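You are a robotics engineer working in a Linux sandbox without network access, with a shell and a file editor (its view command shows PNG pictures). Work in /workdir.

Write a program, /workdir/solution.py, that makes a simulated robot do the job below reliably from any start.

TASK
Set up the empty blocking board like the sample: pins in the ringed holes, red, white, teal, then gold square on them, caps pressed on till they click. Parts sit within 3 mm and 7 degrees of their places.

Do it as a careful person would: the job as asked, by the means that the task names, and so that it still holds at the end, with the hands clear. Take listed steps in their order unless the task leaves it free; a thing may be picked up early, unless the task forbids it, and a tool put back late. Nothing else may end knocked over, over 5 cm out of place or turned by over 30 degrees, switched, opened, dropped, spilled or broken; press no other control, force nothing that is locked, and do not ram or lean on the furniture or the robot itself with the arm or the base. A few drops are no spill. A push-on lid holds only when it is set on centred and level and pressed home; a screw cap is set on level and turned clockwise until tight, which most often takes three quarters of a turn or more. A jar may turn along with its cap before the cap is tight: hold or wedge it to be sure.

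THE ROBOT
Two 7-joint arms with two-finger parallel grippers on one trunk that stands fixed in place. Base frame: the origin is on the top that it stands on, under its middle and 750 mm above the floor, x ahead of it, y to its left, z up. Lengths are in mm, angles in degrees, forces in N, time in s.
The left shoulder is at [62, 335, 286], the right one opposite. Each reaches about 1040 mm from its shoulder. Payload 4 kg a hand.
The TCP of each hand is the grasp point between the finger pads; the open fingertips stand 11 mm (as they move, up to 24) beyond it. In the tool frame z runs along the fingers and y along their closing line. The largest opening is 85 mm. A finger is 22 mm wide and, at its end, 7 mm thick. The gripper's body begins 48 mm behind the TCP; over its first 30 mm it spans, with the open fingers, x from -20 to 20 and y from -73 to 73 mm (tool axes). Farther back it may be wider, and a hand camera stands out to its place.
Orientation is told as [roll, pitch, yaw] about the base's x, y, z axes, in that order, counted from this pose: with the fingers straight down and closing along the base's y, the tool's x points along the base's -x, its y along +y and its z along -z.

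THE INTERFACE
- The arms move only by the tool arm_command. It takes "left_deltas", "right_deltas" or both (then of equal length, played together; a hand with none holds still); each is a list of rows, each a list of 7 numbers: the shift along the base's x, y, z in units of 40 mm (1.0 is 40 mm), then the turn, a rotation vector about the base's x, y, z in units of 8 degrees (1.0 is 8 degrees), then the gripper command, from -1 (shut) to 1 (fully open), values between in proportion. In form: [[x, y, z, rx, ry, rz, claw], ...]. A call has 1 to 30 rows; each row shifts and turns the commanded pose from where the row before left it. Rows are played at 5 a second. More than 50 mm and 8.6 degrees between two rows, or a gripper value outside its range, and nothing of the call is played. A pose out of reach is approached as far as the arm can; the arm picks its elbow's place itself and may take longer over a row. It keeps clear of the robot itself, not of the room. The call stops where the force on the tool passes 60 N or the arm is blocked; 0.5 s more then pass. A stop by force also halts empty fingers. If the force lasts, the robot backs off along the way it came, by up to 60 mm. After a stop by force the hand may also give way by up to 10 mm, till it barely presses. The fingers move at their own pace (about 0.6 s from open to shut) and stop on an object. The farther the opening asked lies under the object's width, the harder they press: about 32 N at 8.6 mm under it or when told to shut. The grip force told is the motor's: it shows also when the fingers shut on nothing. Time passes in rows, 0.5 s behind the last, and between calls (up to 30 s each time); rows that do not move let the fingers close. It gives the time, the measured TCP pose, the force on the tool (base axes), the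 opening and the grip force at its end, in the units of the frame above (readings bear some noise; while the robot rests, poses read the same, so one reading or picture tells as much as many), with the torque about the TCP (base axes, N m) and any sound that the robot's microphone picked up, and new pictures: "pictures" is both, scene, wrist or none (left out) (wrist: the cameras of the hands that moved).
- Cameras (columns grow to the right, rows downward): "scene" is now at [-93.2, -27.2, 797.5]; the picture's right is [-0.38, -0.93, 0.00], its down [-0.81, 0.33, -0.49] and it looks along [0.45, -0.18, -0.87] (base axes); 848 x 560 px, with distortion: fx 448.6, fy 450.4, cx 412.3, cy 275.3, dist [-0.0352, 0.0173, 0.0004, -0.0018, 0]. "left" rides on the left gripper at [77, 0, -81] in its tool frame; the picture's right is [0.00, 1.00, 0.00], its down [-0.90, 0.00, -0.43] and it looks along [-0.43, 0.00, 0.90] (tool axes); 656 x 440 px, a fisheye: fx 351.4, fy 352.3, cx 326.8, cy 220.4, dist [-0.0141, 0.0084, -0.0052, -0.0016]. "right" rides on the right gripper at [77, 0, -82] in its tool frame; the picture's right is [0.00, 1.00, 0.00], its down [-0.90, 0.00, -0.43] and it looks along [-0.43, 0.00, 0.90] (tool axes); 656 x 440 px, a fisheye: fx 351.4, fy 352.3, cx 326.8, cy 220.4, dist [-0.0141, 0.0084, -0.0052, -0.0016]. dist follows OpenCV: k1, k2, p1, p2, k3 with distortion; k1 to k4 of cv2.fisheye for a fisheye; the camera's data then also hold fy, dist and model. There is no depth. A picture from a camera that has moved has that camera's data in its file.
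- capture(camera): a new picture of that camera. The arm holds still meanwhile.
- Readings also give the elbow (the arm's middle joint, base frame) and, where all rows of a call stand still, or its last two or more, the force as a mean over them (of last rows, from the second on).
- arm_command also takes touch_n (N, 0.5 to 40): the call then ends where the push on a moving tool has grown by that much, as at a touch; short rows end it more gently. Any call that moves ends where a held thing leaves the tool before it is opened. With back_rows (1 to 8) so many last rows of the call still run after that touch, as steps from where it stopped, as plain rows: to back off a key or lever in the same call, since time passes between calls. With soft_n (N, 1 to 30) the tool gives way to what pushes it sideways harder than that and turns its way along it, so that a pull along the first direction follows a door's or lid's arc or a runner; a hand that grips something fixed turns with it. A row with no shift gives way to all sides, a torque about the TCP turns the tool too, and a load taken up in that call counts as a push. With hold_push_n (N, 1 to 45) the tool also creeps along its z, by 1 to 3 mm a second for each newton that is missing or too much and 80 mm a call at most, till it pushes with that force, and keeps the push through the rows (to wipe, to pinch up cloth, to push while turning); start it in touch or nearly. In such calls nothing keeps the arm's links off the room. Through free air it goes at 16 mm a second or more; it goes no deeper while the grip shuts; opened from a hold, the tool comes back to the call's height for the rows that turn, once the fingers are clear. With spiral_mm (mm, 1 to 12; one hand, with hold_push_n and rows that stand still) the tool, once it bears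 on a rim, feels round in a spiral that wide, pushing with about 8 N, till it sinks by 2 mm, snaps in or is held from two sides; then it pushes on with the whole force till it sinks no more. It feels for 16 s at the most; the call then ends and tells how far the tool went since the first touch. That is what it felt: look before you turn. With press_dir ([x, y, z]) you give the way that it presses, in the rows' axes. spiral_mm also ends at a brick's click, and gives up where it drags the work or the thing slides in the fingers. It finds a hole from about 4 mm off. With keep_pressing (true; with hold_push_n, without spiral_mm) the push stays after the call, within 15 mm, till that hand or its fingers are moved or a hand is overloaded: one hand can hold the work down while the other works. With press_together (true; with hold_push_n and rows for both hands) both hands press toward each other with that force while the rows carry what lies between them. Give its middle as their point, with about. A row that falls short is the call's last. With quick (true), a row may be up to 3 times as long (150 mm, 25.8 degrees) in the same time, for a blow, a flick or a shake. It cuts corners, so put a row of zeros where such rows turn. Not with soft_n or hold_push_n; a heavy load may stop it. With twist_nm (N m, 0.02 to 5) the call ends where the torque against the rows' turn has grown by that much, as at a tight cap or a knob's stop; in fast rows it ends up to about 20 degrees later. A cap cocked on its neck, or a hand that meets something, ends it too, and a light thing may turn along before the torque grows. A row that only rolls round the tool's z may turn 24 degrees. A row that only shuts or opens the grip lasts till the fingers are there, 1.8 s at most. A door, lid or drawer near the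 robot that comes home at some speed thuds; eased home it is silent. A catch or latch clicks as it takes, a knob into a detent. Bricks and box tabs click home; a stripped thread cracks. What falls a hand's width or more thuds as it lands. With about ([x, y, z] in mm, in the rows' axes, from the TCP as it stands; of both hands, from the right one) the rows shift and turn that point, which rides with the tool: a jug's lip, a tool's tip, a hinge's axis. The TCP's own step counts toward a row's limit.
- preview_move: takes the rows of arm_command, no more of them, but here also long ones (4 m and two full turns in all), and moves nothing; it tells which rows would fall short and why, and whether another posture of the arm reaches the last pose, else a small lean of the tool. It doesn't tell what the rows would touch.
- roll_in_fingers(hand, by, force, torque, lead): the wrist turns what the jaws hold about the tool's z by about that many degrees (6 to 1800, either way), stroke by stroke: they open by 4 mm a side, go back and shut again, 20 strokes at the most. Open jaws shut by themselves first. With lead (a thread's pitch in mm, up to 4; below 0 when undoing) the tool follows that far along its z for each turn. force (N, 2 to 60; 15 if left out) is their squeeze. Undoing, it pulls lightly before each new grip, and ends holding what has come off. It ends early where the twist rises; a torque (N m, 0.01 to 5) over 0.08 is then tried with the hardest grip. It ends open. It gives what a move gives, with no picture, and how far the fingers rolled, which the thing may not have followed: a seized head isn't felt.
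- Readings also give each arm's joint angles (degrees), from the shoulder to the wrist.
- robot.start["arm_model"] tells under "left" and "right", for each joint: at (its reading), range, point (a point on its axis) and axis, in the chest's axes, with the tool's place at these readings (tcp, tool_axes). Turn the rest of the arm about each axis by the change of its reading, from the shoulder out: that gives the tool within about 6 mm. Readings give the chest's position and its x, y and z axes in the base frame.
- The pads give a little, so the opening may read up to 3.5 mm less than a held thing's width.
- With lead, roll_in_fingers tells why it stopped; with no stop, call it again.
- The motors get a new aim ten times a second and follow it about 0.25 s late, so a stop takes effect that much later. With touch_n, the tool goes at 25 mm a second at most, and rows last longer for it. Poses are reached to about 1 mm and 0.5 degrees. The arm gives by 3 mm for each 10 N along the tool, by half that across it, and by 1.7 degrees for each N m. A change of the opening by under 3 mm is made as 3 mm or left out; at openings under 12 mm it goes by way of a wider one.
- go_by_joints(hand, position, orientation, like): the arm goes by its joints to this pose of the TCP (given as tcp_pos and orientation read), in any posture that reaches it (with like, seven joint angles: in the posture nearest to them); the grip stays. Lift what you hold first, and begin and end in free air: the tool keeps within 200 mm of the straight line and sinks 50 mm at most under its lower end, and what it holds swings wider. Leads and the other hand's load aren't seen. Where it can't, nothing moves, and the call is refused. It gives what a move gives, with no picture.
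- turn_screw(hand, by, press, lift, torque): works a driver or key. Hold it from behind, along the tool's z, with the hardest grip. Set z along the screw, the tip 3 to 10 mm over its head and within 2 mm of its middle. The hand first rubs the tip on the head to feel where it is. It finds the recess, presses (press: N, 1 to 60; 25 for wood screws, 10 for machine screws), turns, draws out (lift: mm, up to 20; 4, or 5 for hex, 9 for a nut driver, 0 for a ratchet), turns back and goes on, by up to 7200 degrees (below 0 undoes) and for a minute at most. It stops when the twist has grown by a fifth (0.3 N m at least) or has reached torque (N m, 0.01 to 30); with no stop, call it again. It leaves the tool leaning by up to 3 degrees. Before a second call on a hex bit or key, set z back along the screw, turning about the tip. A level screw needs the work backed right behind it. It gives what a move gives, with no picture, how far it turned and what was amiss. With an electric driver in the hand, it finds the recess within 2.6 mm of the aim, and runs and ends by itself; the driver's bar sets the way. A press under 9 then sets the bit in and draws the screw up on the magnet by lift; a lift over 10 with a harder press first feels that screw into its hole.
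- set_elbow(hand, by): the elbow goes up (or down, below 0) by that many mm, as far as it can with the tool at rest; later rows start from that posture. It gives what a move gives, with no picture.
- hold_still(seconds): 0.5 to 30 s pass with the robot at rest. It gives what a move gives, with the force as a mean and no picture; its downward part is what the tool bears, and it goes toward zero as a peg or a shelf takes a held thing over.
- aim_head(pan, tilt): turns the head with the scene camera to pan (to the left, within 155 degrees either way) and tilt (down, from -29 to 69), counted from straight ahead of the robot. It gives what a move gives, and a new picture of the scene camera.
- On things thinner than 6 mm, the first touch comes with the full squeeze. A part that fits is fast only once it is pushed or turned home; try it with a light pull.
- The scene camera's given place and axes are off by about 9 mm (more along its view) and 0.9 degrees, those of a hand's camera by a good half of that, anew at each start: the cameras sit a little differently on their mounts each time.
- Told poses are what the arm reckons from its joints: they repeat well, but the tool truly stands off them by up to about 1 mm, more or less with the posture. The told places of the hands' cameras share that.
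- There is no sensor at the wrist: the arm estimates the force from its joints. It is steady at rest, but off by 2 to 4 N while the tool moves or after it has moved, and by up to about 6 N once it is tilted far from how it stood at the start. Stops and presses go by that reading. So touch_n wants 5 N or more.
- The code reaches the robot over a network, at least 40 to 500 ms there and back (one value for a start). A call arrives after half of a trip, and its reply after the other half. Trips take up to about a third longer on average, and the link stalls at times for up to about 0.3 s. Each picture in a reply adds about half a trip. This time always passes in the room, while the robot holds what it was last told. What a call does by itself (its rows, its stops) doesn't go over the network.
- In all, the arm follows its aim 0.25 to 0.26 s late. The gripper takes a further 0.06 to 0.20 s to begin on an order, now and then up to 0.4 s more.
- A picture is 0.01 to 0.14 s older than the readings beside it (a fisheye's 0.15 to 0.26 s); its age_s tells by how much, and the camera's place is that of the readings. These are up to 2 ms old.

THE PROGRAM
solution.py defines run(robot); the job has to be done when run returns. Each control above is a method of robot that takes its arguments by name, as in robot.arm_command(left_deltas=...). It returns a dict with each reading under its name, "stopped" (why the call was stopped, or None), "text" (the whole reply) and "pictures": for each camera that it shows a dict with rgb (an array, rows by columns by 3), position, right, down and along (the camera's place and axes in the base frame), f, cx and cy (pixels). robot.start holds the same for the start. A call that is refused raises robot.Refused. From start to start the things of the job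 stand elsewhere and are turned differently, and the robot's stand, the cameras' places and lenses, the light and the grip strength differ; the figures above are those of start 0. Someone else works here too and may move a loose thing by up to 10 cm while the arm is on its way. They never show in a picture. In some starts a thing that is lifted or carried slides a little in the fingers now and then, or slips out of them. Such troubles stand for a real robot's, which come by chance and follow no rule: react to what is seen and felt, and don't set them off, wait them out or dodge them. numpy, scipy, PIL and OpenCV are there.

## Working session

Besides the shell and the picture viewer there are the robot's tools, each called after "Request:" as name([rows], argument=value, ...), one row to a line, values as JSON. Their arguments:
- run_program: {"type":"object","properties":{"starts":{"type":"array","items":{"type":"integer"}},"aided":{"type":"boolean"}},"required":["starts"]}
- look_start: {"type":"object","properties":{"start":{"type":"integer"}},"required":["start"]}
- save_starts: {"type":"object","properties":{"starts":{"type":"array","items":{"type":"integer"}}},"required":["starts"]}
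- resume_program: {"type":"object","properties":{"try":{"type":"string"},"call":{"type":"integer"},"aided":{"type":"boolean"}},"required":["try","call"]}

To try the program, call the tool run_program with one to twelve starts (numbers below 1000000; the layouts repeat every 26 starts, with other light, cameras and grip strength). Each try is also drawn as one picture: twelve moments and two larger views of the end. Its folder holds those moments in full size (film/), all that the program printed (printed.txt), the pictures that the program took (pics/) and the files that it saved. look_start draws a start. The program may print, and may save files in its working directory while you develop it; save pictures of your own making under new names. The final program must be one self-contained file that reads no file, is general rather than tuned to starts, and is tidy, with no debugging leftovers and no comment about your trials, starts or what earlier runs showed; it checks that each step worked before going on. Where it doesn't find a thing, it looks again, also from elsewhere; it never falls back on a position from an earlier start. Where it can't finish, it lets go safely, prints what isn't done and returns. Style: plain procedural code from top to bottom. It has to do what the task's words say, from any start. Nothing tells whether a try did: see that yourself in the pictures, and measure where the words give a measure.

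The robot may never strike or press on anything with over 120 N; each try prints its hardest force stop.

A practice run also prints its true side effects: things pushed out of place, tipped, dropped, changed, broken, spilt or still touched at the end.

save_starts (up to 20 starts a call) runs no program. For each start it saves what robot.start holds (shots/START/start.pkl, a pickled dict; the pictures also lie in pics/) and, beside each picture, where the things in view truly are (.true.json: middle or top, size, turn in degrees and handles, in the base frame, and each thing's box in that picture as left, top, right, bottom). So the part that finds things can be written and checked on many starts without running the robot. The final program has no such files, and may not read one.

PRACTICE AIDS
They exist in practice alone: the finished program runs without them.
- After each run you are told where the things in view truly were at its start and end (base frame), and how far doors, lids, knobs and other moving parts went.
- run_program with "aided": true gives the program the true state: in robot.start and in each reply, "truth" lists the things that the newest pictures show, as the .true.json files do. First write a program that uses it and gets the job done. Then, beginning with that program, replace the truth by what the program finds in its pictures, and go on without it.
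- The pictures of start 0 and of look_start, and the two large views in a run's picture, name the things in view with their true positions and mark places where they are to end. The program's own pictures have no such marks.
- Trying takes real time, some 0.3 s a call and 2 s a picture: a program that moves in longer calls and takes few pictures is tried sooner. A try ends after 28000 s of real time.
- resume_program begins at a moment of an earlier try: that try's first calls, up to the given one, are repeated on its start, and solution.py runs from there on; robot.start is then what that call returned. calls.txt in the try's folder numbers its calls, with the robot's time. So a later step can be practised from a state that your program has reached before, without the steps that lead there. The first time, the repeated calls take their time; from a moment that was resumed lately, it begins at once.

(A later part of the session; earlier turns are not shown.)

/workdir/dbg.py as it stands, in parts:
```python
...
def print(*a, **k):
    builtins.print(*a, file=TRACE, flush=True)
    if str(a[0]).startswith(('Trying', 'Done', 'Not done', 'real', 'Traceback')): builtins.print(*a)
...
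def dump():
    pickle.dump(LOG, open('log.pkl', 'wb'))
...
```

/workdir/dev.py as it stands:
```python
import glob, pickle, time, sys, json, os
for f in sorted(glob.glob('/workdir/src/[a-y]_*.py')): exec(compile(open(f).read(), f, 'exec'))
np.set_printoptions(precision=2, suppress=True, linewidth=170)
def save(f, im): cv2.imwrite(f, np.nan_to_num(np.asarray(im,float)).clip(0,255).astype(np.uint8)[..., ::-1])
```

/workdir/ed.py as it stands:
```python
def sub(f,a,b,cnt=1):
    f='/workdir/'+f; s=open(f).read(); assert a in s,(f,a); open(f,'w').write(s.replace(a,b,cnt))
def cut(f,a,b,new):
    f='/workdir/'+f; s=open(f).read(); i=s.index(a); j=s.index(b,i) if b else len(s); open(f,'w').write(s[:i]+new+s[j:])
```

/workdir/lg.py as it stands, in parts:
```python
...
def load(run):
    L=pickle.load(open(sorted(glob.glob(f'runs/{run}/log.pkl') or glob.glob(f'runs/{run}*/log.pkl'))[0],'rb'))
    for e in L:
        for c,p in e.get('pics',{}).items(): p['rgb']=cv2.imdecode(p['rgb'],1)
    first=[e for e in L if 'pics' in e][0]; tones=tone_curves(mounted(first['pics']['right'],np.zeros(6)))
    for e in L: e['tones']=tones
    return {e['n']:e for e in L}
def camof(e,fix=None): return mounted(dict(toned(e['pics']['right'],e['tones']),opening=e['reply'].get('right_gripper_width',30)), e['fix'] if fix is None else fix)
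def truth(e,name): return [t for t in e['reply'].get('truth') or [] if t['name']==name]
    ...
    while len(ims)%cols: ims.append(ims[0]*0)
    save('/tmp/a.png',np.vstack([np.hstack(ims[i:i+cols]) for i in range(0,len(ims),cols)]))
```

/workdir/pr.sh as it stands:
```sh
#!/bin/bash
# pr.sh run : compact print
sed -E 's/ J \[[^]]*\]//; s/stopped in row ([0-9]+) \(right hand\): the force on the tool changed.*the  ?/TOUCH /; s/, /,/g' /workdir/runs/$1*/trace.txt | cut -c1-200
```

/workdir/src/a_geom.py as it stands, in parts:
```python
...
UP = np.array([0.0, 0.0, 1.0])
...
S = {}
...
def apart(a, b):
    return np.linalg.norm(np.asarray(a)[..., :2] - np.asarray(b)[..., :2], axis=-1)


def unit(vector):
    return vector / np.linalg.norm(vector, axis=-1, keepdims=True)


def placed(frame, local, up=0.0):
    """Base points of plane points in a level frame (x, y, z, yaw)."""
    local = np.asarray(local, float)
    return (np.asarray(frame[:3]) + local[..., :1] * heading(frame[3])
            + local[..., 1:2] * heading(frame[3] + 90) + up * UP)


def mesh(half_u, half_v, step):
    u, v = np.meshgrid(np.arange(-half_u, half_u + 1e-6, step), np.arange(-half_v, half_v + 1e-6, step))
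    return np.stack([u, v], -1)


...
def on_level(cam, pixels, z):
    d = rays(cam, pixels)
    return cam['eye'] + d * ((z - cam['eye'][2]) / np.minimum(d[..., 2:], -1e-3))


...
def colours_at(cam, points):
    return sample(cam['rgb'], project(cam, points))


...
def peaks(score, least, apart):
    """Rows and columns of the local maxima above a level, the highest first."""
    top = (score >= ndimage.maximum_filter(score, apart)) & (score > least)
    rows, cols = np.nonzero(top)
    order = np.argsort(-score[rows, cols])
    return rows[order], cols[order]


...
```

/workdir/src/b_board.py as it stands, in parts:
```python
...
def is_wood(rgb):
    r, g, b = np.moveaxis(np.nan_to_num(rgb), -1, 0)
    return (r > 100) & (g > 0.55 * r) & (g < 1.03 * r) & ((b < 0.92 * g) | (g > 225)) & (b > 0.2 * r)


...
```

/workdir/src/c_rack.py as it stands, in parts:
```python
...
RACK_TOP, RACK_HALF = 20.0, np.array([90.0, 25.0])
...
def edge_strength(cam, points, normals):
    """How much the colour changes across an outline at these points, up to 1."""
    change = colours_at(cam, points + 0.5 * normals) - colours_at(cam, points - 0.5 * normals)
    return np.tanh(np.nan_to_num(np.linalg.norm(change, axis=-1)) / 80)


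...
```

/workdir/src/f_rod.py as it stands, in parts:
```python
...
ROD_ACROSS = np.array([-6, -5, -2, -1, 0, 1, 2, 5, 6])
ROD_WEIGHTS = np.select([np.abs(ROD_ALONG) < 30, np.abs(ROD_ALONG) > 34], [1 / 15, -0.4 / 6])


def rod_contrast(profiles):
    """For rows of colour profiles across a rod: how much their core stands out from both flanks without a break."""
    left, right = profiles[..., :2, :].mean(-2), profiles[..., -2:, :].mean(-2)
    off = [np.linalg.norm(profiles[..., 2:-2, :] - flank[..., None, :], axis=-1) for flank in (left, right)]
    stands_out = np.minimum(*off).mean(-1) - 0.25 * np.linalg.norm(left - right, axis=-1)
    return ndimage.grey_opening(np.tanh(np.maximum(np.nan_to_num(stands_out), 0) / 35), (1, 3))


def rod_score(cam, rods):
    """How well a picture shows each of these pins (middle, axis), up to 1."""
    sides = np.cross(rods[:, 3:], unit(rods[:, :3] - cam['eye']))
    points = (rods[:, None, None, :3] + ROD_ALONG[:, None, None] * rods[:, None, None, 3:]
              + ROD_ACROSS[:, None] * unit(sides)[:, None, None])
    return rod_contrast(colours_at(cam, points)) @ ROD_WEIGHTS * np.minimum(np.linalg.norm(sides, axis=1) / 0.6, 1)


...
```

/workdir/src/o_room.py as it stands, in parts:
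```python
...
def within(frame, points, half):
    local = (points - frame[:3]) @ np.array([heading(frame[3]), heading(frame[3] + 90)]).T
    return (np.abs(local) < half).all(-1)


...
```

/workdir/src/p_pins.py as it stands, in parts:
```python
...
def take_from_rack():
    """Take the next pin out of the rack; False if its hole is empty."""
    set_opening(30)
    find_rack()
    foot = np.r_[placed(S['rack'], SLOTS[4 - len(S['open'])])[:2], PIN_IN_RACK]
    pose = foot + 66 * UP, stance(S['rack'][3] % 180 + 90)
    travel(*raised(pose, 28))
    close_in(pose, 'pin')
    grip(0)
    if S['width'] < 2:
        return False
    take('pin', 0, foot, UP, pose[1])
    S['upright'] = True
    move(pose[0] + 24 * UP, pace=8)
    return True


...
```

```bash
cd /workdir; for s in 411 412 413 414 415 416; do echo == $s; grep -E "^(rod|widths|Trying|depth|thread|in hand|rack)" runs/021_start$s/trace.txt | grep -v "^rack" | sed -E 's/np.float64//g; s/([0-9]\.[0-9]{2})[0-9]+/\1/g; s/ +/ /g' | cut -c1-130 | awk '!/^rod/ || $(NF-1)>0.45 && $(NF-1)>$NF+0.25' | head -24; done
```

```text
== 411
Trying again: the pin is not in the hand.
rod [357.83 19.27 10. ] [374.3 22.81 18.81 0.25 0.21 -0.94] 0.58 0.05
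Trying again: the fingers did not get hold of the pin.
Trying again: the fingers did not get hold of the pin.
rod [ 237.18 -407.4 10. ] [ 236.6 -403.04 24. -0.93 0.37 0. ] 0.65 0.37
Trying again: the fingers did not get hold of the pin.
rod [ 243.85 -384.11 10. ] [ 247.82 -373.9 30.5 -0.04 0.62 -0.78] 0.81 0.43
Trying again: no way was found to reach the place.
rod [ 405.62 -201.32 10. ] [ 409.81 -208.35 46.84 -0.12 0.43 0.89] 0.53 0.23
widths [6.0, 6.0, 6.0, 6.0, 6.0, 6.0, 6.0, 6.0, 6.0, 6.0, 6.0, 6.0, 6.0, 6.0, 6.0, 0.0]
Trying again: the fingers did not get hold of the pin.
rod [473.72 -78.65 10. ] [474.6 -79.01 3. -0.85 0.53 0. ] 0.94 0.02
widths [6.0, 6.0, 6.0, 6.0, 6.0, 6.0, 0.0]
in hand [-29.4 -0.01 53.73] None
thread [0. 0.] True -0.30 
thread [1.3 0. ] False -7.60 
depth -0.08
Trying again: the pin is not in the hand.
rod [ 344.37 -157.7 10. ] [ 345.23 -159.02 24. 0.93 0.36 0. ] 0.89 0.11
widths [6.0, 6.0, 6.0, 6.0, 6.0, 6.0, 6.0, 6.0, 6.0, 6.0, 6.0, 0.0]
Trying again: the pin did not touch the board.
Trying again: the pin did not touch the board.
Trying again: the pin did not touch the board.
Trying again: the pin did not touch the board.
== 412
Trying again: the pin is not in the hand.
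rod [ 255.02 -105.9 10. ] [ 257.56 -104.11 10.88 0.69 0.73 0. ] 0.67 0.28
Trying again: the fingers did not get round the pin.
rod [ 255.02 -105.9 10. ] [ 258.08 -104.17 10.92 0.69 0.73 -0.01] 0.65 0.35
Trying again: the fingers did not get round the pin.
rod [ 252.19 -108.73 10. ] [ 258.37 -103.63 11.1 0.69 0.73 -0.01] 0.62 0.30
Trying again: the fingers did not get round the pin.
rod [ 365.32 -194.51 10. ] [ 350.22 -194.57 51.62 -0.02 0.01 1. ] 0.62 0.05
Trying again: the pin is not in the hand.
rod [481.17 45.4 10. ] [479.43 44.17 3. 0.86 0.52 0. ] 0.99 0.01
widths [6.0, 6.0, 6.0, 6.0, 6.0, 6.0, 0.0]
Trying again: the pin is not in the hand.
rod [513.81 -73.49 10. ] [513.99 -75.43 18.41 0.71 0.7 -0.09] 0.78 0.47
widths [6.0, 6.0, 6.0, 6.0, 6.0, 6.0, 6.0, 0.0]
Trying again: the fingers did not get hold of the pin.
rod [551.05 -10.75 10. ] [533.53 -35.05 24. 0.62 0.78 0. ] 0.67 0.14
== 413
Trying again: the arm was stopped on its way.
rod [ 498.23 -167.7 10. ] [ 500.17 -165.21 3. 0.85 0.53 0. ] 0.99 0.04
widths [5.9, 5.9, 5.9, 5.9, 5.9, 5.9, 5.9, 0.0]
in hand [-28.54 -0.01 53.55] None
thread [0. 0.] False -8.00 
depth 0.01
Trying again: the pin is not in the hand.
rod [ 355.86 -155.12 10. ] [ 354.82 -153.75 3. -0.4 0.92 0. ] 0.98 0.01
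widths [5.9, 5.9, 5.9, 5.9, 5.9, 5.9, 5.9, 0.0]
in hand [-28. 0. 53.03] None
thread [0. 0.] True -0.40 
thread [1.3 0. ] True -0.50 
thread [0.65 1.13] True -0.80 
thread [-0.65 1.13] True -1.40 
thread [-1.3 0. ] True -2.10 
thread [-0.65 -1.13] True -3.10 
thread [ 0.65 -1.13] False -6.60 
depth 4.69
Trying again: the pin did not go to the bottom of its hole.
in hand [-15.99 -0.06 41.02] None
thread [0. 0.] False -6.40 
depth 0.26
Trying again: the arm was stopped on its way.
in hand [-0.49 0. 79.13] [-0.5 0.13 0. ]
== 414
Trying again: the arm was stopped on its way.
in hand [ 0.71 0.02 78.51] [ 0.25 0.25 -0. ]
thread [0. 0.] False -8.09 
depth 0.09
Trying again: the pin is not in the hand.
rod [481.64 -23.42 10. ] [478.39 -37.67 24. -0.04 1. 0. ] 0.78 0.50
widths [6.1, 6.1, 6.1, 6.1, 6.1, 6.1, 6.1, 6.1, 6.1, 6.1, 6.1, 5.4, 5.4, 5.4, 5.4, 5.4]
Trying again: the end of the pin was not felt.
rod [ 458.32 -115.19 10. ] [ 457.45 -113.82 24. -0.78 0.62 0. ] 0.59 0.02
widths [6.1, 6.1, 6.1, 6.1, 6.1, 6.1, 6.1, 6.1, 6.1, 6.1, 6.1, 6.1, 5.4, 5.4, 5.4, 5.4]
Trying again: the end of the pin was not felt.
rod [ 476.05 -123.5 10. ] [ 472.37 -120.45 24. -0.8 0.6 0. ] 0.64 0.01
widths [6.1, 6.1, 6.1, 6.1, 6.1, 6.1, 6.1, 6.1, 0.0]
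Trying again: the pin did not touch the board.
Trying again: the pin did not touch the board.
Trying again: the pin did not touch the board.
Trying again: the pin did not touch the board.
== 415
Trying again: the arm was stopped on its way.
in hand [ 0.07 -0.02 78.94] [-0.5 0.75 0. ]
thread [0. 0.] False -8.40 
depth -0.43
Trying again: the pin is not in the hand.
rod [303.91 -99.76 10. ] [302.44 -98.17 3. 0.73 0.68 0. ] 0.99 0.02
widths [6.1, 6.1, 6.1, 6.1, 6.1, 6.1, 6.1, 6.1, 6.1, 6.1, 6.1, 6.1, 6.1, 5.8, 6.1, 5.8]
Trying again: the end of the pin was not felt.
rod [462.56 -95.65 10. ] [464.84 -99.19 24. -0.52 0.85 0. ] 0.87 0.00
widths [6.1, 6.1, 6.1, 6.1, 6.1, 6.1, 6.1, 6.1, 6.1, 6.1, 6.1, 6.1, 6.1, 6.1, 6.1, 6.1]
Trying again: the end of the pin was not felt.
rod [ 500.75 -145.83 10. ] [ 498.59 -143.07 24. -0.49 0.87 0. ] 0.69 0.19
widths [6.1, 6.1, 6.1, 6.1, 6.1, 6.1, 6.1, 6.1, 6.1, 6.1, 6.1, 6.1, 6.1, 6.1, 6.1, 6.1]
Trying again: the end of the pin was not felt.
rod [469.91 -89.86 10. ] [472.9 -93.94 19.22 -0.45 0.87 0.2 ] 0.78 0.01
widths [6.1, 6.1, 6.1, 6.1, 6.1, 6.1, 6.1, 6.1, 6.1, 6.1, 6.1, 6.1, 6.1, 5.8, 5.8, 5.8]
Trying again: the end of the pin was not felt.
rod [ 505.59 -136.37 10. ] [ 503.22 -133.85 20.79 -0.51 0.86 -0.07] 0.79 0.39
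widths [6.1, 5.8, 6.1, 6.1, 6.1, 6.1, 6.1, 6.1, 6.1, 6.1, 6.1, 6.1, 5.8, 6.1, 6.1, 5.8]
Trying again: the end of the pin was not felt.
rod [484.78 -93.29 10. ] [484.18 -92.59 24. -0.5 0.87 0. ] 0.69 0.06
widths [6.1, 6.1, 6.1, 6.1, 6.1, 6.1, 6.1, 6.1, 6.1, 5.8, 0.0]
in hand [-28.74 -0.01 54.35] None
thread [0. 0.] False -8.80 
== 416
Trying again: the pin is not in the hand.
rod [384.96 14.78 10. ] [389.89 3.72 51.95 0.43 0.27 0.86] 0.50 0.11
Trying again: the fingers did not get hold of the pin.
rod [534.04 165.46 10. ] [543.53 160.28 61.68 0.25 0.19 0.95] 0.49 0.00
Trying again: the fingers did not get hold of the pin.
rod [382.09 11.82 10. ] [389.41 5.15 53.74 0.46 0.25 0.85] 0.53 0.04
Trying again: the fingers did not get hold of the pin.
rod [382.09 11.82 10. ] [393.53 5.9 67.33 0.33 0. 0.94] 0.56 0.03
Trying again: the fingers did not get hold of the pin.
rod [510.32 152.12 10. ] [517.46 149.11 58.58 0.26 0.29 0.92] 0.47 0.20
Trying again: the fingers did not get hold of the pin.
rod [382.09 11.82 10. ] [389.01 2.98 53.53 0.45 0.32 0.83] 0.54 0.09
Trying again: the fingers did not get hold of the pin.
rod [ 427.87 -189.46 10. ] [ 428.89 -188.31 67.78 -0.23 0.08 -0.97] 0.59 0.18
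```

```bash
cd /workdir && cat > t11.py <<'E'
from lg import *
for s in (411,413,415,414):
    L=load('021_start%d'%s); seen=set(); last=None
    for n,e in L.items():
        if 'pics' in e:
            ts=truth(e,'blocking pin')
            for t in ts:
                if t['centre'][2]==38: seen.add((tuple(t['centre']),t['tilt']))
    print(s,seen)
E
python3 t11.py; ./pr.sh 021_start415 | awk '/feel_end/ && c<16 {print; c++}' | cut -c1-150;  ./pr.sh 021_start414 | grep -B14 -A3 -m1 "did not touch"| cut -c1-150
```

```text
411 {((406.0, -200.0, 38.0), 179), ((406.0, -199.0, 38.0), 179)}
413 {((441.0, -241.0, 38.0), 0), ((425.0, -207.0, 38.0), 0)}
415 {((345.0, -167.0, 38.0), 180), ((377.0, -189.0, 38.0), 0), ((378.0, -189.0, 38.0), 0), ((399.0, -158.0, 38.0), 0), ((398.0, -157.0, 38.0), 0), ((346.0, -167.0, 38.0), 180)}
414 {((413.0, -225.0, 38.0), 0)}
  #123 feel_end/get_round_pin/travel t 198.7 [479.9,-119.9,68.5] [0.0,0.0,120.4] F [-0.2,1.1,0.7] w 25.9 0.1   
  #126 set_pin/stand_pin_up/feel_end t 203.8 [477.1,-112.5,43.9] [-0.3,0.2,120.2] F [1.2,-2.5,5.3] w 25.9 0.2   
  #127 stand_pin_up/feel_end/grip t 205.4 [475.2,-111.5,44.4] [-0.2,0.0,120.4] F [-1.0,-2.2,9.2] w 6.1 26.7   
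  #128 stand_pin_up/feel_end/grip t 206.8 [475.1,-111.5,44.5] [-0.1,-0.1,120.4] F [0.6,0.9,0.9] w 14.0 0.0   
  #129 set_pin/stand_pin_up/feel_end t 208.1 [468.7,-97.9,44.2] [-0.3,0.0,120.4] F [0.7,0.0,8.0] w 14.0 0.0   
  #130 stand_pin_up/feel_end/grip t 209.3 [467.1,-98.4,44.1] [-0.2,0.0,120.4] F [-3.5,-1.7,9.7] w 6.1 27.1   
  #131 stand_pin_up/feel_end/grip t 211.2 [466.8,-98.4,44.2] [-0.2,0.0,120.4] F [-0.1,1.2,1.2] w 14.0 0.1   
  #132 set_pin/stand_pin_up/feel_end t 212.2 [467.1,-98.2,44.2] [-0.2,0.1,120.4] F [-0.6,-2.9,9.1] w 14.4 1.4   
  #133 stand_pin_up/feel_end/grip t 213.4 [466.9,-96.7,44.2] [0.0,0.0,120.5] F [-1.4,-1.8,9.7] w 6.1 27.7   
  #134 stand_pin_up/feel_end/grip t 214.8 [467.0,-96.6,44.3] [0.0,0.0,120.5] F [-0.1,0.8,2.0] w 14.0 0.1   
  #135 set_pin/stand_pin_up/feel_end t 215.8 [466.9,-96.5,44.3] [-0.1,0.2,120.4] F [1.2,-2.4,8.8] w 14.0 0.4   
  #136 stand_pin_up/feel_end/grip t 221.5 [465.6,-95.0,44.1] [-0.1,0.0,120.8] F [0.2,-1.0,7.5] w 6.1 4.8   
  #137 stand_pin_up/feel_end/grip t 222.9 [465.4,-95.1,44.2] [0.0,-0.1,120.9] F [0.6,0.9,1.0] w 14.0 0.1   
  #138 set_pin/stand_pin_up/feel_end t 223.9 [465.3,-94.8,44.2] [-0.1,0.3,120.6] F [0.5,-3.7,8.7] w 14.0 0.0   
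  #139 stand_pin_up/feel_end/grip t 224.9 [465.2,-93.0,44.1] [-0.2,0.1,120.5] F [0.8,-0.7,8.3] w 6.1 27.0   
  #140 stand_pin_up/feel_end/grip t 226.5 [465.0,-93.0,44.3] [-0.3,0.1,120.5] F [-0.4,0.7,1.1] w 14.0 0.1   
  #350 lay_pin/feel/push t 563.0 [476.2,-113.6,44.4] [0.1,0.0,-38.7] F [-0.9,-1.7,1.2] w 6.1 32.8 TOUCH 
  #351 lay_pin/feel/push t 564.2 [476.2,-113.6,44.4] [0.1,0.0,-38.7] F [-1.9,-2.0,0.4] w 6.1 32.3 TOUCH  
  #352 lay_pin/release/grip t 565.2 [476.2,-113.6,44.4] [0.1,0.0,-38.7] F [-1.4,-1.7,-0.2] w 13.9 0.2   
  #353 set_pin/stand_pin_up/lay_pin t 566.4 [476.3,-113.8,69.0] [0.2,0.0,-38.7] F [1.3,-1.9,0.1] w 13.9 0.0   
  #354 stand_pin_up/travel/rise t 568.2 [476.1,-113.6,170.1] [0.1,0.1,-38.3] F [-0.6,-1.2,1.6] w 25.8 0.0   
  #355 stand_pin_up/travel/swing t 576.4 [499.4,-132.4,170.0] [-0.3,-44.8,141.7] F [0.4,-1.1,1.2] w 25.8 0.0   
  #356 set_pin/stand_pin_up/travel t 578.3 [500.0,-132.5,62.4] [0.4,-45.2,141.2] F [-1.2,-0.5,2.2] w 25.8 0.0   
  #357 close_in/feel/push t 579.8 [500.2,-132.6,40.6] [0.3,-45.2,141.2] F [0.6,-1.8,0.5] w 25.8 0.0   
  #358 stand_pin_up/take/grip t 581.0 [500.2,-132.6,40.5] [0.3,-45.2,141.2] F [-1.2,-2.9,1.1] w 6.1 31.9   
  #359 job/set_pin/stand_pin_up t 582.2 [500.1,-132.5,61.2] [0.3,-45.1,141.2] F [-0.9,-0.6,0.1] w 6.1 32.5   
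  #361 set_pin/view_board/travel t 586.7 [369.1,-135.0,148.1] [-0.1,45.1,121.3] F [0.7,-1.7,1.0] w 6.1 32.7   
  #362 capture set_pin/view_board/look
  #363 job/set_pin/touch_board t 588.6 [438.0,-176.1,107.1] [-0.2,44.9,121.0] F [0.0,-1.6,-0.4] w 6.1 32.7   
  #364 touch_board/feel/push t 591.6 [438.0,-176.5,61.4] [-0.1,44.9,121.0] F [0.5,-2.3,0.7] w 6.1 31.9   
Trying again: the pin did not touch the board.
  #365 job/get_clear/rise t 593.2 [437.9,-175.9,158.1] [-0.2,44.8,121.0] F [0.7,-3.1,-0.9] w 6.1 32.6   
  #367 set_pin/view_board/travel t 595.3 [368.4,-135.4,147.8] [-0.1,44.9,121.0] F [1.4,-1.3,0.1] w 6.1 32.5   
  #368 capture set_pin/view_board/look
```

```bash
cd /workdir && for s in 411 412 413 414 415; do grep "capture find_rack" runs/021_start$s/trace.txt > /dev/null; done; cat > t11.py <<'E'
from lg import *
ims=[]
for s in (411,412,413,414,415):
    L=load('021_start%d'%s); k=0
    for n,e in L.items():
        if e['name']=='capture' and e['who'][0]=='find_rack' and e['state'].get('held') and k<3:
            k+=1; im=cv2.resize(camof(e)['rgb'][150:310,277:377],None,fx=3,fy=3,interpolation=cv2.INTER_CUBIC)
            cv2.putText(im,f'{s}:{n}',(4,14),0,0.5,(255,255,0),1); ims.append(im)
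while len(ims)%5: ims.append(ims[0]*0)
save('/tmp/a.png',np.vstack([np.hstack(ims[i:i+5]) for i in range(0,len(ims),5)]))
E
python3 t11.py
```

```text
(no output)
```

View /tmp/a.png

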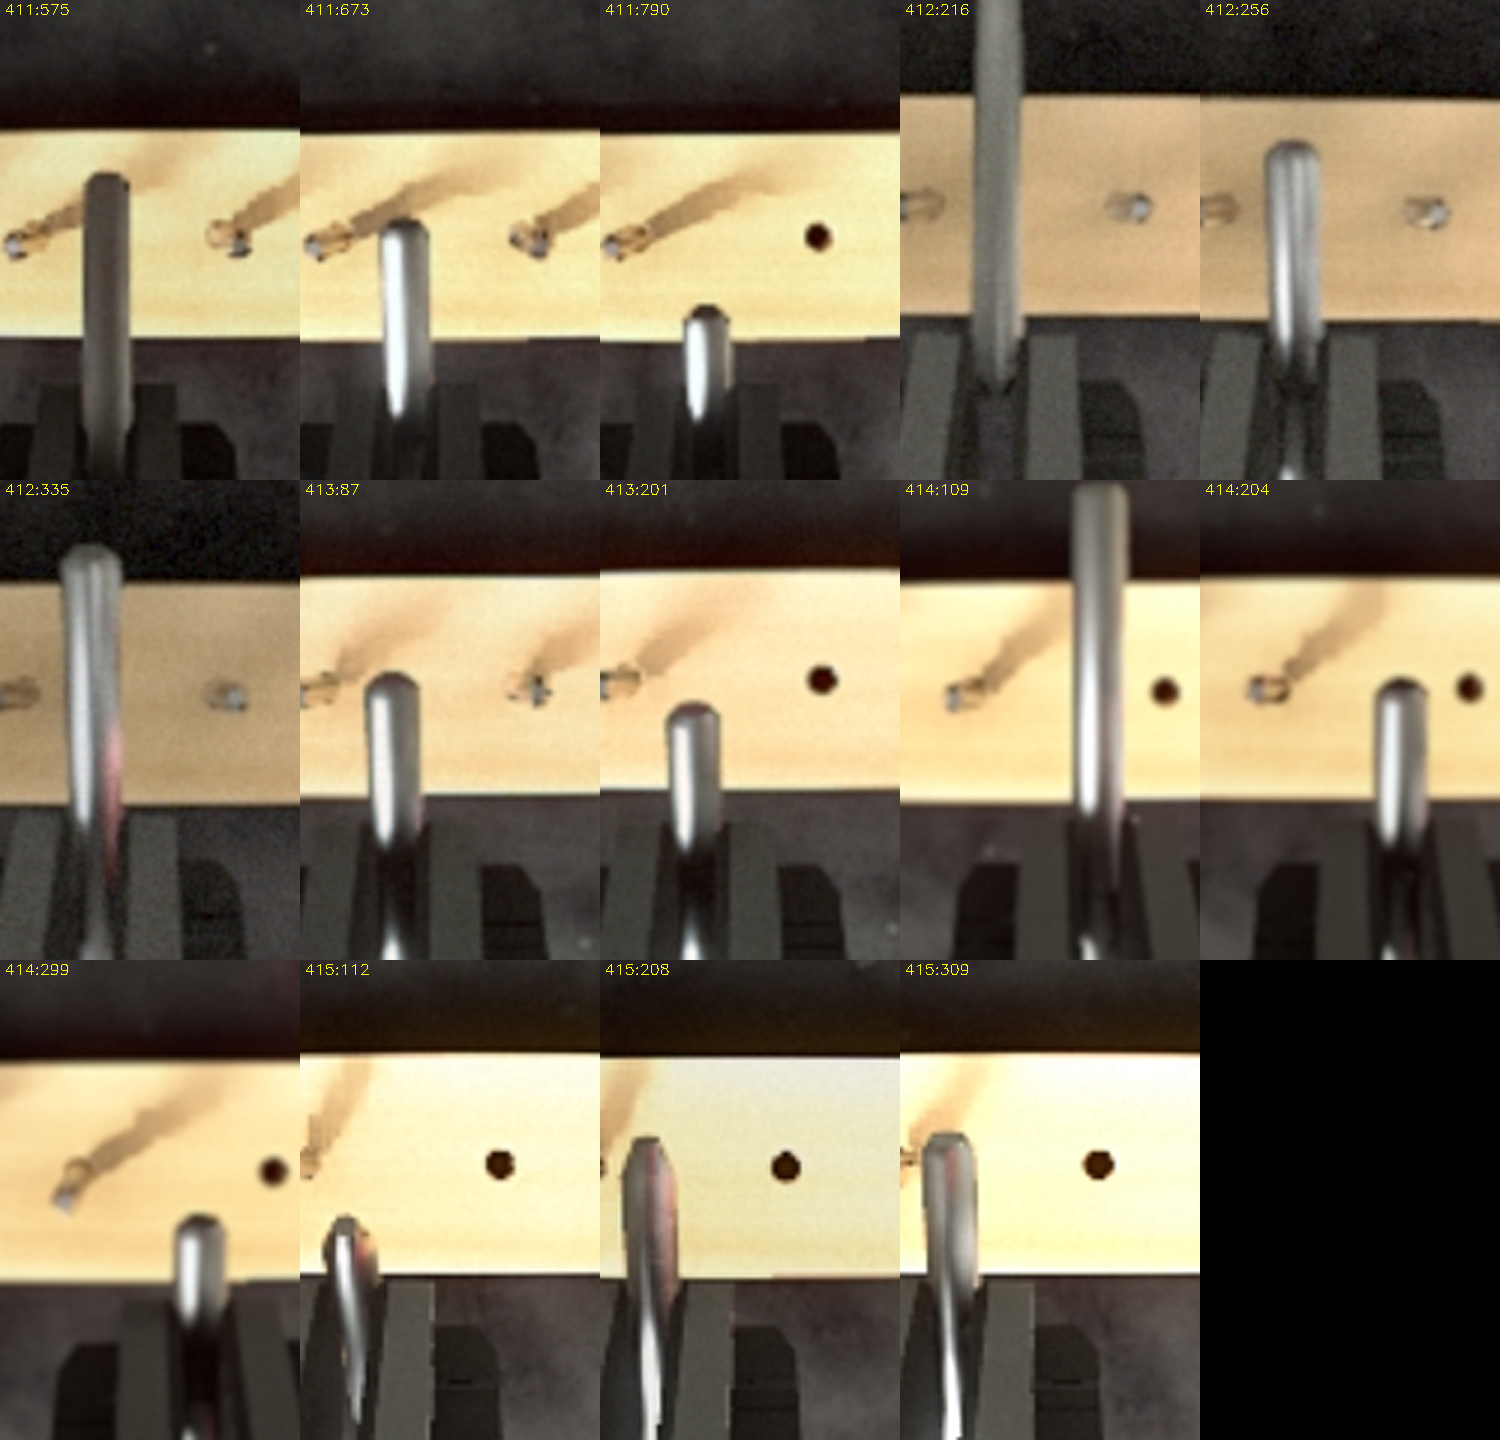

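```bash
cd /workdir && cat >> src/f_rod.py <<'E'


def pin_end(cam, start, way, side):
    """How far from a start a held pin ends, as seen against plain wood, and whether it tapers there; None if unclear."""
    step = 0.2
    along, across = np.arange(0, 46, step), np.arange(-6, 6.1, step)
    rgb = np.nan_to_num(colours_at(cam, start + along[:, None, None] * way + across[:, None] * side))
    wood = np.median(rgb[:, np.abs(across) > 4.5], axis=1, keepdims=True)
    covered = np.clip(np.linalg.norm(rgb - wood, axis=-1) / 50 - 0.8, 0, 1)
    covered = np.minimum(np.maximum.accumulate(covered, axis=1), np.maximum.accumulate(covered[:, ::-1], axis=1)[:, ::-1])
    widths = covered.sum(1) * step
    end = np.argmax(is_wood(wood[:, 0]) & (widths < 1.5))
    near = (along > along[end] - 4) & (along < along[end] - 1.5)
    print('end', along[end], widths[near].mean() if near.any() else None, widths[max(end - 45, 0)])
    if along[end] < 4 or not is_wood(wood[near]).all() or not 3 < widths[near].mean() < 7.5:
        return None
    return along[end] - 0.7, widths[near].mean() < 5.3
E
cat > t11.py <<'E'
from lg import *
for s in (411,412,413,414,415):
    L=load('021_start%d'%s); k=0
    for n,e in L.items():
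        if e['name']=='capture' and e['who'][0]=='find_rack' and e['state'].get('held'):
            p=e['state']['point']; ax=e['axes']
            print(s,n,p,end=' '); pin_end(camof(e), e['at']+ax@[13,0,p[2]], ax[:,0], ax[:,1])
E
python3 t11.py
```

```text
411 575 [15.45 -0.   21.54] end 4.0 5.190778 5.172799
411 673 [-0.23  0.   22.1 ] end 24.8 5.88662 5.915873
411 790 [-0.02 -0.   22.9 ] end 8.6 5.8017683 6.32758
412 216 [13.72 -0.   26.3 ] end 24.200000000000003 4.88609 4.1692934
412 256 [ 0.3  0.  22.1] end 20.6 3.4052227 2.9598777
412 335 [11.24 -0.   26.61] end 21.0 1.9487973 2.403474
413 87 [-0.39  0.   21.2 ] end 17.0 6.201896 6.1335196
413 201 [-7.79 -0.   21.39] end 12.8 6.121495 6.1606197
414 109 [13.65 -0.   24.34] end 25.8 5.9425755 5.4141374
414 204 [-0.54 -0.   20.1 ] end 16.8 8.291706 6.1930327
414 299 [-8.74  0.   20.22] end 10.4 5.778961 4.7656574
415 112 [-8.19  0.   30.52] end 2.2 4.400914 4.936811
415 208 [-0.6  0.  20.1] end 24.8 2.6343663 7.687378
415 309 [-0.05  0.   20.2 ] end 20.200000000000003 5.1719117 10.873687
415 406 [ 5.65  0.   25.99] end 23.0 2.0719326 10.015581
415 506 [ 2.69  0.   24.66] end 20.6 6.219307 8.894246
415 601 [ 0.15  0.   20.09] end 25.6 6.048374 10.202294
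415 726 [ 0.1  0.  21.9] end 19.400000000000002 5.929787 6.198458
415 826 [ 0.09 -0.   20.09] end 16.6 7.399546 6.196689
415 925 [-0.12 -0.   23.29] end 20.8 4.7429333 12.2
415 1024 [ 2.79  0.   23.88] end 20.8 6.094765 12.2
415 1122 [ 0.4  -0.   19.88] end 24.200000000000003 5.9099426 8.613223
415 1197 [-0.02 -0.   21.4 ] end 19.200000000000003 6.4425883 6.213162
415 1299 [-0.68 -0.   20.2 ] end 20.6 5.9613976 6.687591
415 1536 [19.55 -0.   19.53] end 0.0 None 4.3729744
415 1637 [-0.03 -0.   20.29] end 24.200000000000003 4.445624 8.318278
415 1735 [-0.74 -0.   22.17] end 20.6 4.4864016 12.2
```

```bash
cd /workdir && cat > t11.py <<'E'
from lg import *
ims=[]; keep=[]
for s in (411,412,413,414,415):
    L=load('021_start%d'%s); k=0
    for n,e in L.items():
        if e['name']=='capture' and e['who'][0]=='find_rack' and e['state'].get('held'):
            p=e['state']['point']; ax=e['axes']; cam=camof(e)
            keep.append((s,n,cam,e['at']+ax@[13,0,p[2]], ax[:,0], ax[:,1]))
            im=np.nan_to_num(colours_at(cam, keep[-1][3]+np.arange(40,0,-0.15)[:,None,None]*ax[:,0]+np.arange(-8,8,0.15)[:,None]*ax[:,1])).astype(np.uint8).copy()
            cv2.putText(im,f'{s}:{n}',(4,14),0,0.5,(255,0,0),1); ims.append(im)
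pickle.dump(keep,open('ends.pkl','wb'))
while len(ims)%14: ims.append(ims[0]*0)
save('/tmp/a.png',np.vstack([np.hstack(ims[i:i+14]) for i in range(0,len(ims),14)]))
E
python3 t11.py
```

```text
(no output)
```

View /tmp/a.png

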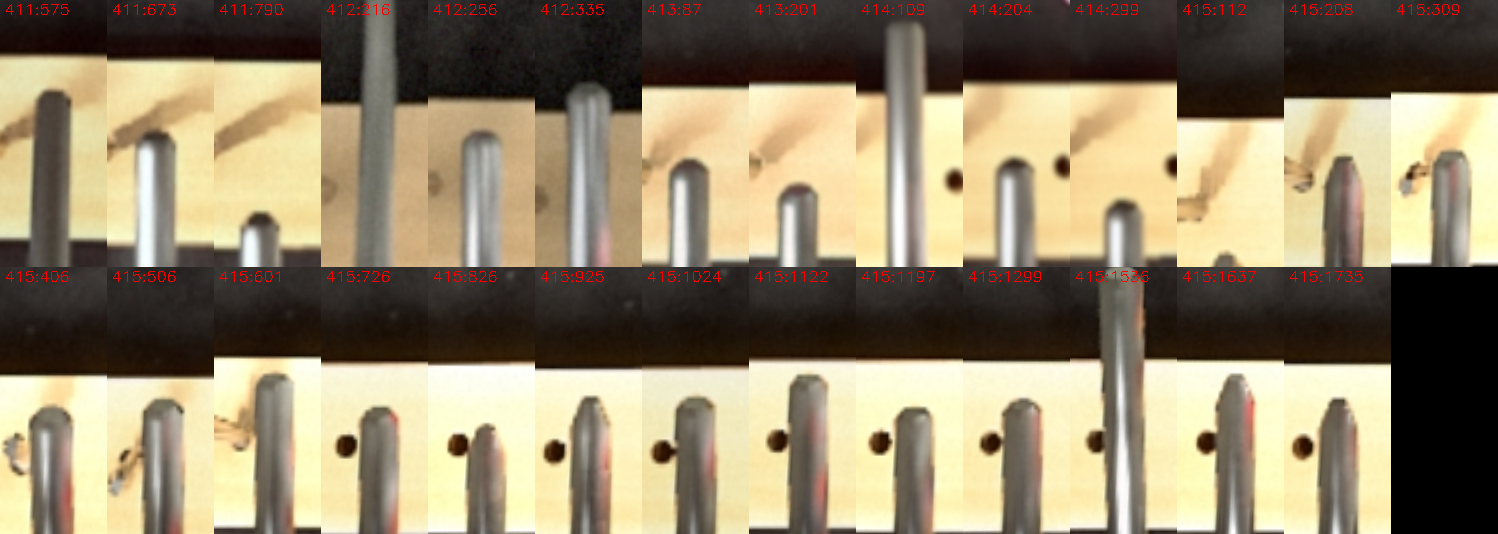

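```bash
cd /workdir && cat > p1.py <<'E'
from ed import *
cut('src/f_rod.py','def pin_end','','''def pin_end(cam, start, way, side):
    """How far from a start a held pin ends, and whether it tapers there; None if its outline doesn't show."""
    along, across = np.meshgrid(np.arange(3, 46, 0.25), np.arange(-2.5, 2.6, 0.25))
    ends = start + along[..., None, None] * way + across[..., None, None] * side
    fits = []
    for tapers, radii in enumerate(END_RADII):
        outline = np.r_[np.c_[-END_BACK, -radii][::-1], np.c_[-END_BACK, radii]]
        normals = unit(np.gradient(outline, axis=0)[:, ::-1] * [1, -1]) @ [way, side]
        score = edge_strength(cam, ends + outline @ [way, side], normals).mean(-1)
        fits.append((score.max(), along.flat[score.argmax()] - 0.7, bool(tapers)))
    print('end', fits)
    score, end, tapers = max(fits)
    return (end, tapers) if score > 0.3 and score > 1.08 * min(fits)[0] else None
''')
sub('src/f_rod.py','''-0.4 / 6])
''','''-0.4 / 6])
END_BACK = np.array([0.05, 0.5, 1.3, 2.0, 2.7, 3.5, 4.5, 6.0, 9.0])    # mm from an end, and the radii of foot and tip there
END_RADII = np.array([[0.8, 2.0, 2.8, 3.0, 3.0, 3.0, 3.0, 3.0, 3.0], [0.6, 1.3, 1.65, 1.9, 2.15, 2.4, 2.7, 2.95, 3.0]])
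''')
E
python3 p1.py; cat > t12.py <<'E'
from lg import *
for s,n,*a in pickle.load(open('ends.pkl','rb')):
    print(s,n,end=' '); pin_end(*a)
E
python3 t12.py | sed -E 's/np.float(32|64)//g; s/([0-9]\.[0-9]{2})[0-9]+/\1/g; s/[(),]//g'
```

```text
411 575 end [0.91 25.8 False 0.89 26.55 True]
411 673 end [0.81 18.3 False 0.82 20.05 True]
411 790 end [0.92 7.3 False 0.91 7.8 True]
412 216 end [0.65 30.8 False 0.71 33.55 True]
412 256 end [0.62 20.05 False 0.63 2.8 True]
412 335 end [0.76 27.05 False 0.59 27.3 True]
413 87 end [0.95 15.55 False 0.84 15.8 True]
413 201 end [0.96 11.8 False 0.80 12.3 True]
414 109 end [0.83 36.05 False 0.71 6.8 True]
414 204 end [0.92 15.55 False 0.85 16.3 True]
414 299 end [0.87 9.05 False 0.85 10.05 True]
415 112 end [0.49 2.3 False 0.76 2.3 True]
415 208 end [0.79 8.8 False 0.91 16.3 True]
415 309 end [0.90 16.55 False 0.78 17.3 True]
415 406 end [0.95 18.55 False 0.74 12.05 True]
415 506 end [0.91 19.55 False 0.76 5.8 True]
415 601 end [0.90 23.3 False 0.78 23.8 True]
415 726 end [0.95 18.55 False 0.86 18.8 True]
415 826 end [0.82 13.3 False 0.90 15.8 True]
415 925 end [0.84 18.8 False 0.93 20.3 True]
415 1024 end [0.94 19.55 False 0.77 20.55 True]
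415 1122 end [0.93 23.05 False 0.83 25.3 True]
415 1197 end [0.96 18.3 False 0.81 19.05 True]
415 1299 end [0.97 19.55 False 0.86 20.05 True]
415 1536 end [0.84 12.3 False 0.76 17.55 True]
415 1637 end [0.89 21.55 False 0.93 23.55 True]
415 1735 end [0.87 17.8 False 0.96 20.05 True]
```

```bash
cd /workdir && cat > p1.py <<'E'
from ed import *
cut('src/f_rod.py','def pin_end','','''def pin_end(cam, start, way, side):
    """How far from a start a held pin ends, and whether it tapers there; None if its outline doesn't show against wood."""
    along, across = np.meshgrid(np.arange(3, 46, 0.25), np.arange(-2.5, 2.6, 0.25))
    ends = start + along[..., None, None] * way + across[..., None, None] * side
    behind = colours_at(cam, ends[[0, -1]] + 3.5 * np.sign(across[[0, -1], :, None, None]) * side)
    if not is_wood(behind).any():
        return None
    wood = np.median(behind[is_wood(behind)], axis=0)
    fits = []
    for tapers, radii in enumerate(END_RADII):
        outline = np.r_[np.c_[-END_BACK, -radii][::-1], np.c_[-END_BACK, radii]]
        normals = unit(np.gradient(outline, axis=0)[:, ::-1] * [1, -1])
        inner, outer = [np.linalg.norm(colours_at(cam, ends + (outline + off * normals) @ [way, side]) - wood, axis=-1)
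                        for off in (-0.45, 0.45)]
        score = np.nan_to_num(np.tanh(inner / 60) - np.tanh(outer / 60)).mean(-1)
        fits.append((score.max(), along.flat[score.argmax()] - 0.7, bool(tapers)))
    print('end', fits)
    score, end, tapers = max(fits)
    return (end, tapers) if score > 0.25 and score > 1.1 * min(fits)[0] else None
''')
E
python3 p1.py; python3 t12.py | sed -E 's/np.float(32|64)//g; s/([0-9]\.[0-9]{2})[0-9]+/\1/g; s/[(),]//g'
```

```text
411 575 end [0.66 19.05 False 0.39 26.55 True]
411 673 end [0.46 12.3 False 0.33 23.05 True]
411 790 end [0.56 7.55 False 0.35 8.3 True]
412 216 end [0.44 22.8 False 0.30 24.55 True]
412 256 end [0.51 20.05 False 0.29 20.55 True]
412 335 end [0.29 6.05 False 0.23 2.55 True]
413 87 end [0.68 15.8 False 0.35 16.3 True]
413 201 end [0.84 12.05 False 0.42 12.55 True]
414 109 end [0.55 13.05 False 0.27 21.55 True]
414 204 end [0.76 15.8 False 0.41 16.3 True]
414 299 end [0.67 9.55 False 0.43 11.05 True]
415 112 end [0.25 2.3 False 0.46 2.3 True]
415 208 end [0.64 14.3 False 0.77 16.3 True]
415 309 end [0.66 11.55 False 0.39 18.3 True]
415 406 end [0.52 18.8 False 0.38 21.05 True]
415 506 end [0.62 19.8 False 0.38 20.05 True]
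415 601 end [0.66 11.55 False 0.33 24.05 True]
415 726 end [0.79 18.55 False 0.41 18.8 True]
415 826 end [0.63 10.3 False 0.68 16.05 True]
415 925 end [0.68 18.8 False 0.67 20.3 True]
415 1024 end [0.73 19.8 False 0.38 20.3 True]
415 1122 end [0.66 23.05 False 0.37 23.55 True]
415 1197 end [0.80 18.3 False 0.43 18.8 True]
415 1299 end [0.77 19.55 False 0.39 20.05 True]
415 1536 end [0.55 11.3 False 0.20 11.8 True]
415 1637 end [0.67 21.3 False 0.59 23.3 True]
415 1735 end [0.67 18.05 False 0.74 20.05 True]
```

```bash
cd /workdir && cat > p1.py <<'E'
from ed import *
cut('src/f_rod.py','END_BACK','\n\ndef rod_contrast','')
cut('src/f_rod.py','def pin_end','','''def pin_end(cam, start, way, side):
    """How far from a start a held pin ends, and whether it tapers there; None if its outline doesn't show against wood."""
    along, across = np.meshgrid(np.arange(3, 46, 0.25), np.arange(-2.5, 2.6, 0.25))
    ends = start + along[..., None] * way + across[..., None] * side
    behind = colours_at(cam, np.array([ends[0] - 4 * side, ends[-1] + 4 * side]))
    if not is_wood(behind).any():
        return None
    wood = np.median(behind[is_wood(behind)], axis=0)

    def covered(backs, half_width):
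        spots = np.array([(-back, sign * half_width) for back in backs for sign in (-1, 1)]) @ [way, side]
        change = np.linalg.norm(colours_at(cam, ends[:, :, None] + spots) - wood, axis=-1)
        return np.tanh(np.nan_to_num(change) / 80).mean(-1)
    flanks = covered((6, 7.5, 9), 2.4)
    score = np.maximum(covered([0.7], 0.4) - covered([-0.7], 0.4), 0) * (flanks - covered((6, 7.5, 9), 3.6))
    at = np.unravel_index(score.argmax(), score.shape)
    shoulders = covered((1.5, 2.0, 2.5), 2.4)[at] / flanks[at]
    print('end', score[at], along[at], across[at], shoulders)
    return (along[at] - 0.7, shoulders < 0.6) if score[at] > 0.08 else None
''')
E
python3 p1.py; python3 t12.py | sed -E 's/np.float(32|64)//g; s/([0-9]\.[0-9]{2})[0-9]+/\1/g; s/[(),]//g' | paste - - -
```

```text
411 575 end 0.55 26.5 -0.5 0.87	411 673 end 0.38 24.5 -1.0 0.82	411 790 end 0.07 8.0 0.0 0.51
412 216 end 0.02 28.5 0.25 1.29	412 256 end 0.24 20.75 -0.25 1.06	412 335 end 0.02 9.5 0.25 0.78
413 87 end 0.67 16.25 -1.0 1.05	413 201 end 0.79 13.0 -0.75 0.95	414 109 end 0.01 15.25 -1.0 1.07
414 204 end 0.65 16.25 -0.25 0.99	414 299 end 0.52 10.75 0.0 0.80	415 112 end 0.17 3.0 -0.5 0.15
415 208 end 0.73 16.5 0.75 0.34	415 309 end 0.23 17.75 1.25 0.78	415 406 end 0.33 19.25 -0.5 1.03
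415 506 end 0.42 20.75 0.25 1.02	415 601 end 0.27 24.25 0.75 0.92	415 726 end 0.59 19.0 0.75 1.01
415 826 end 0.76 16.25 0.5 0.45	415 925 end 0.50 20.25 0.5 0.48	415 1024 end 0.45 20.5 0.0 1.02
415 1122 end 0.47 23.75 0.5 1.03	415 1197 end 0.75 19.0 1.0 0.92	415 1299 end 0.44 20.0 1.0 0.99
415 1536 end 0.04 18.5 -0.25 1.00	415 1637 end 0.45 23.5 0.5 0.47	415 1735 end 0.50 20.0 0.25 0.32
```

```bash
cd /workdir && cat > t13.py <<'E'
from lg import *
for s in sys.argv[1:]:
    L=load(s); caps=[n for n in L if 'pics' in L[n] and L[n]['name']=='capture']
    fix=L[caps[-1]]['fix']; first=[camof(L[k],fix) for k in caps[:9]]
    ns=[n for n in caps if L[n]['who'][0]=='find_loose_pin']; cnt=0; none=0
    for a,b in zip(ns[::2],ns[1::2]):
        cams=[camof(L[a]),camof(L[b])]
        c=on_level(cams[0],np.array([cams[0]['cx'],cams[0]['cy']]),10.)
        st=[t for t in truth(L[b],'blocking pin') if t['tilt']<20 and apart(t['centre'],c)<45]
        if not st:
            none+=1
            if none>4: continue
        else:
            cnt+=1
            if cnt>4: continue
        S.update(L[b]['state'])
        spots=placed([*c[:2],0,0],mesh(45,45,1.5)).reshape(-1,3)
        spots[:,2]=32+22*within(S['board'],spots,np.array([55,55]))+20*within(S['rack'],spots,RACK_HALF)
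        rods=np.c_[spots,np.tile(UP,(len(spots),1))]
        t0=time.time(); sc=np.array([rod_score(cam,rods) for cam in cams]); m=sc.mean(0); t1=time.time()-t0
        out=[]
        for r,cc in list(zip(*peaks(m.reshape(61,61),0.0,7)))[:2]:
            k=r*61+cc; old=np.sort([rod_score(o,rods[k:k+1])[0] for o in first])[::-1]
            d=min([apart(t['centre'],rods[k]) for t in st]+[99])
            out.append('%s d %.1f sc %s old %.2f %.2f'%(rods[k,:3].round(),d,sc[:,k],old[0],old[1]))
        print(s,a,[t['centre'][2] for t in st],' | '.join(out))
E
for s in 411 412 416 415; do python3 t13.py 021_start$s > /tmp/o$s.txt 2>&1 & done; wait; cat /tmp/o41[1256].txt
```

```text
021_start411 64 [54.0] [ 415. -208.   54.] d 2.3 sc [0.62 0.62] old 0.07 0.02 | [ 379. -211.   54.] d 38.3 sc [0.77 0.44] old 0.20 0.13
021_start411 74 [] [ 497. -255.   32.] d 99.0 sc [1.   0.03] old 0.02 0.01 | [ 509. -256.   32.] d 99.0 sc [0.9  0.05] old 0.02 0.02
021_start411 84 [] [ 462. -244.   32.] d 99.0 sc [1.   0.02] old 0.02 0.02 | [ 475. -244.   32.] d 99.0 sc [0.91 0.02] old 0.03 0.02
021_start411 93 [] [ 578. -299.   32.] d 99.0 sc [0.   0.99] old 0.11 0.01 | [ 587. -290.   32.] d 99.0 sc [0.04 0.94] old 0.02 0.02
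021_start411 107 [36.0] [563. -75.  52.] d 11.6 sc [0.56 0.83] old 0.12 0.07 | [ 587. -102.   32.] d 47.6 sc [0.03 1.  ] old 0.03 0.02
021_start411 117 [] [ 260. -304.   32.] d 99.0 sc [0.98 0.29] old 0.29 0.06 | [ 263. -279.   32.] d 99.0 sc [0.71 0.51] old 0.54 0.42
021_start411 163 [54.0] [ 412. -209.   54.] d 5.3 sc [0.62 0.64] old 0.28 0.12 | [ 383. -209.   54.] d 33.6 sc [0.75 0.46] old 0.28 0.15
021_start411 196 [36.0] [551. -67.  52.] d 2.9 sc [0.63 0.54] old 0.63 0.59 | [572. -71.  52.] d 18.7 sc [0.42 0.6 ] old 0.05 0.00
021_start412 60 [] [ 285. -134.   32.] d 99.0 sc [0.3  0.78] old 0.10 0.06 | [ 271. -139.   32.] d 99.0 sc [0.03 0.97] old 0.08 0.04
021_start412 89 [] [ 274. -143.   32.] d 99.0 sc [0.01 0.99] old 0.05 0.05 | [ 281. -132.   32.] d 99.0 sc [0.02 0.97] old 0.04 0.03
021_start412 118 [] [ 272. -146.   32.] d 99.0 sc [0.01 0.99] old 0.08 0.03 | [ 281. -137.   32.] d 99.0 sc [0.03 0.93] old 0.04 0.03
021_start412 147 [] [ 273. -141.   32.] d 99.0 sc [0.02 1.  ] old 0.07 0.05 | [ 280. -131.   32.] d 99.0 sc [0.02 0.96] old 0.04 0.03
021_start412 201 [32.0] [ 353. -212.   54.] d 17.6 sc [0.96 0.27] old 0.23 0.09 | [ 365. -213.   54.] d 23.7 sc [0.89 0.11] old 0.17 0.04
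021_start412 316 [36.0] [538. -50.  52.] d 0.8 sc [0.71 0.58] old 0.71 0.62 | [541. -99.  32.] d 50.2 sc [0.06 0.98] old 0.05 0.03
021_start412 395 [36.0, 36.0] [610.  -3.  52.] d 21.7 sc [0.2  0.93] old 0.00 0.00 | [620. -15.  32.] d 37.4 sc [0.03 1.  ] old 0.02 0.00
021_start412 405 [36.0, 36.0] [568. -18.  52.] d 0.7 sc [0.64 0.79] old 0.68 0.56 | [534. -46.  52.] d 4.5 sc [0.24 0.76] old 0.35 0.15
021_start415 93 [] [ 318. -141.   32.] d 99.0 sc [0.01 0.98] old 0.04 0.01 | [ 324. -135.   32.] d 99.0 sc [-0.    0.88] old 0.02 0.02
021_start415 191 [] [ 429. -110.   32.] d 99.0 sc [1.   0.01] old 0.03 0.02 | [492. -98.  52.] d 99.0 sc [0.25 0.75] old 0.26 0.04
021_start415 292 [] [ 465. -158.   32.] d 99.0 sc [0.98 0.01] old 0.04 0.03 | [ 462. -146.   32.] d 99.0 sc [ 0.98 -0.01] old 0.06 0.04
021_start415 388 [] [ 437. -109.   32.] d 99.0 sc [0.99 0.03] old 0.03 0.02 | [433. -97.  32.] d 99.0 sc [0.98 0.  ] old 0.01 0.01
021_start416 61 [] [ 306. -108.   32.] d 99.0 sc [0.02 0.99] old 0.03 0.02 | [ 318. -101.   32.] d 99.0 sc [0.04 0.94] old 0.27 0.20
021_start416 71 [] [419.  -8.  32.] d 99.0 sc [0.   0.91] old 0.05 0.04 | [424.   4.  32.] d 99.0 sc [-0.01  0.9 ] old 0.21 0.01
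021_start416 103 [] [415. -11.  32.] d 99.0 sc [0.01 0.99] old 0.04 0.03 | [425.  -3.  32.] d 99.0 sc [0.03 0.97] old 0.26 0.02
021_start416 113 [] [ 418. -208.   54.] d 99.0 sc [0.25 0.73] old 0.21 0.14 | [ 382. -254.   32.] d 99.0 sc [0.97 0.01] old 0.03 0.03
021_start416 332 [54.0] [ 402. -147.   54.] d 1.6 sc [0.96 0.53] old 0.05 0.01 | [ 405. -216.   54.] d 70.6 sc [0.41 0.64] old 0.18 0.11
```

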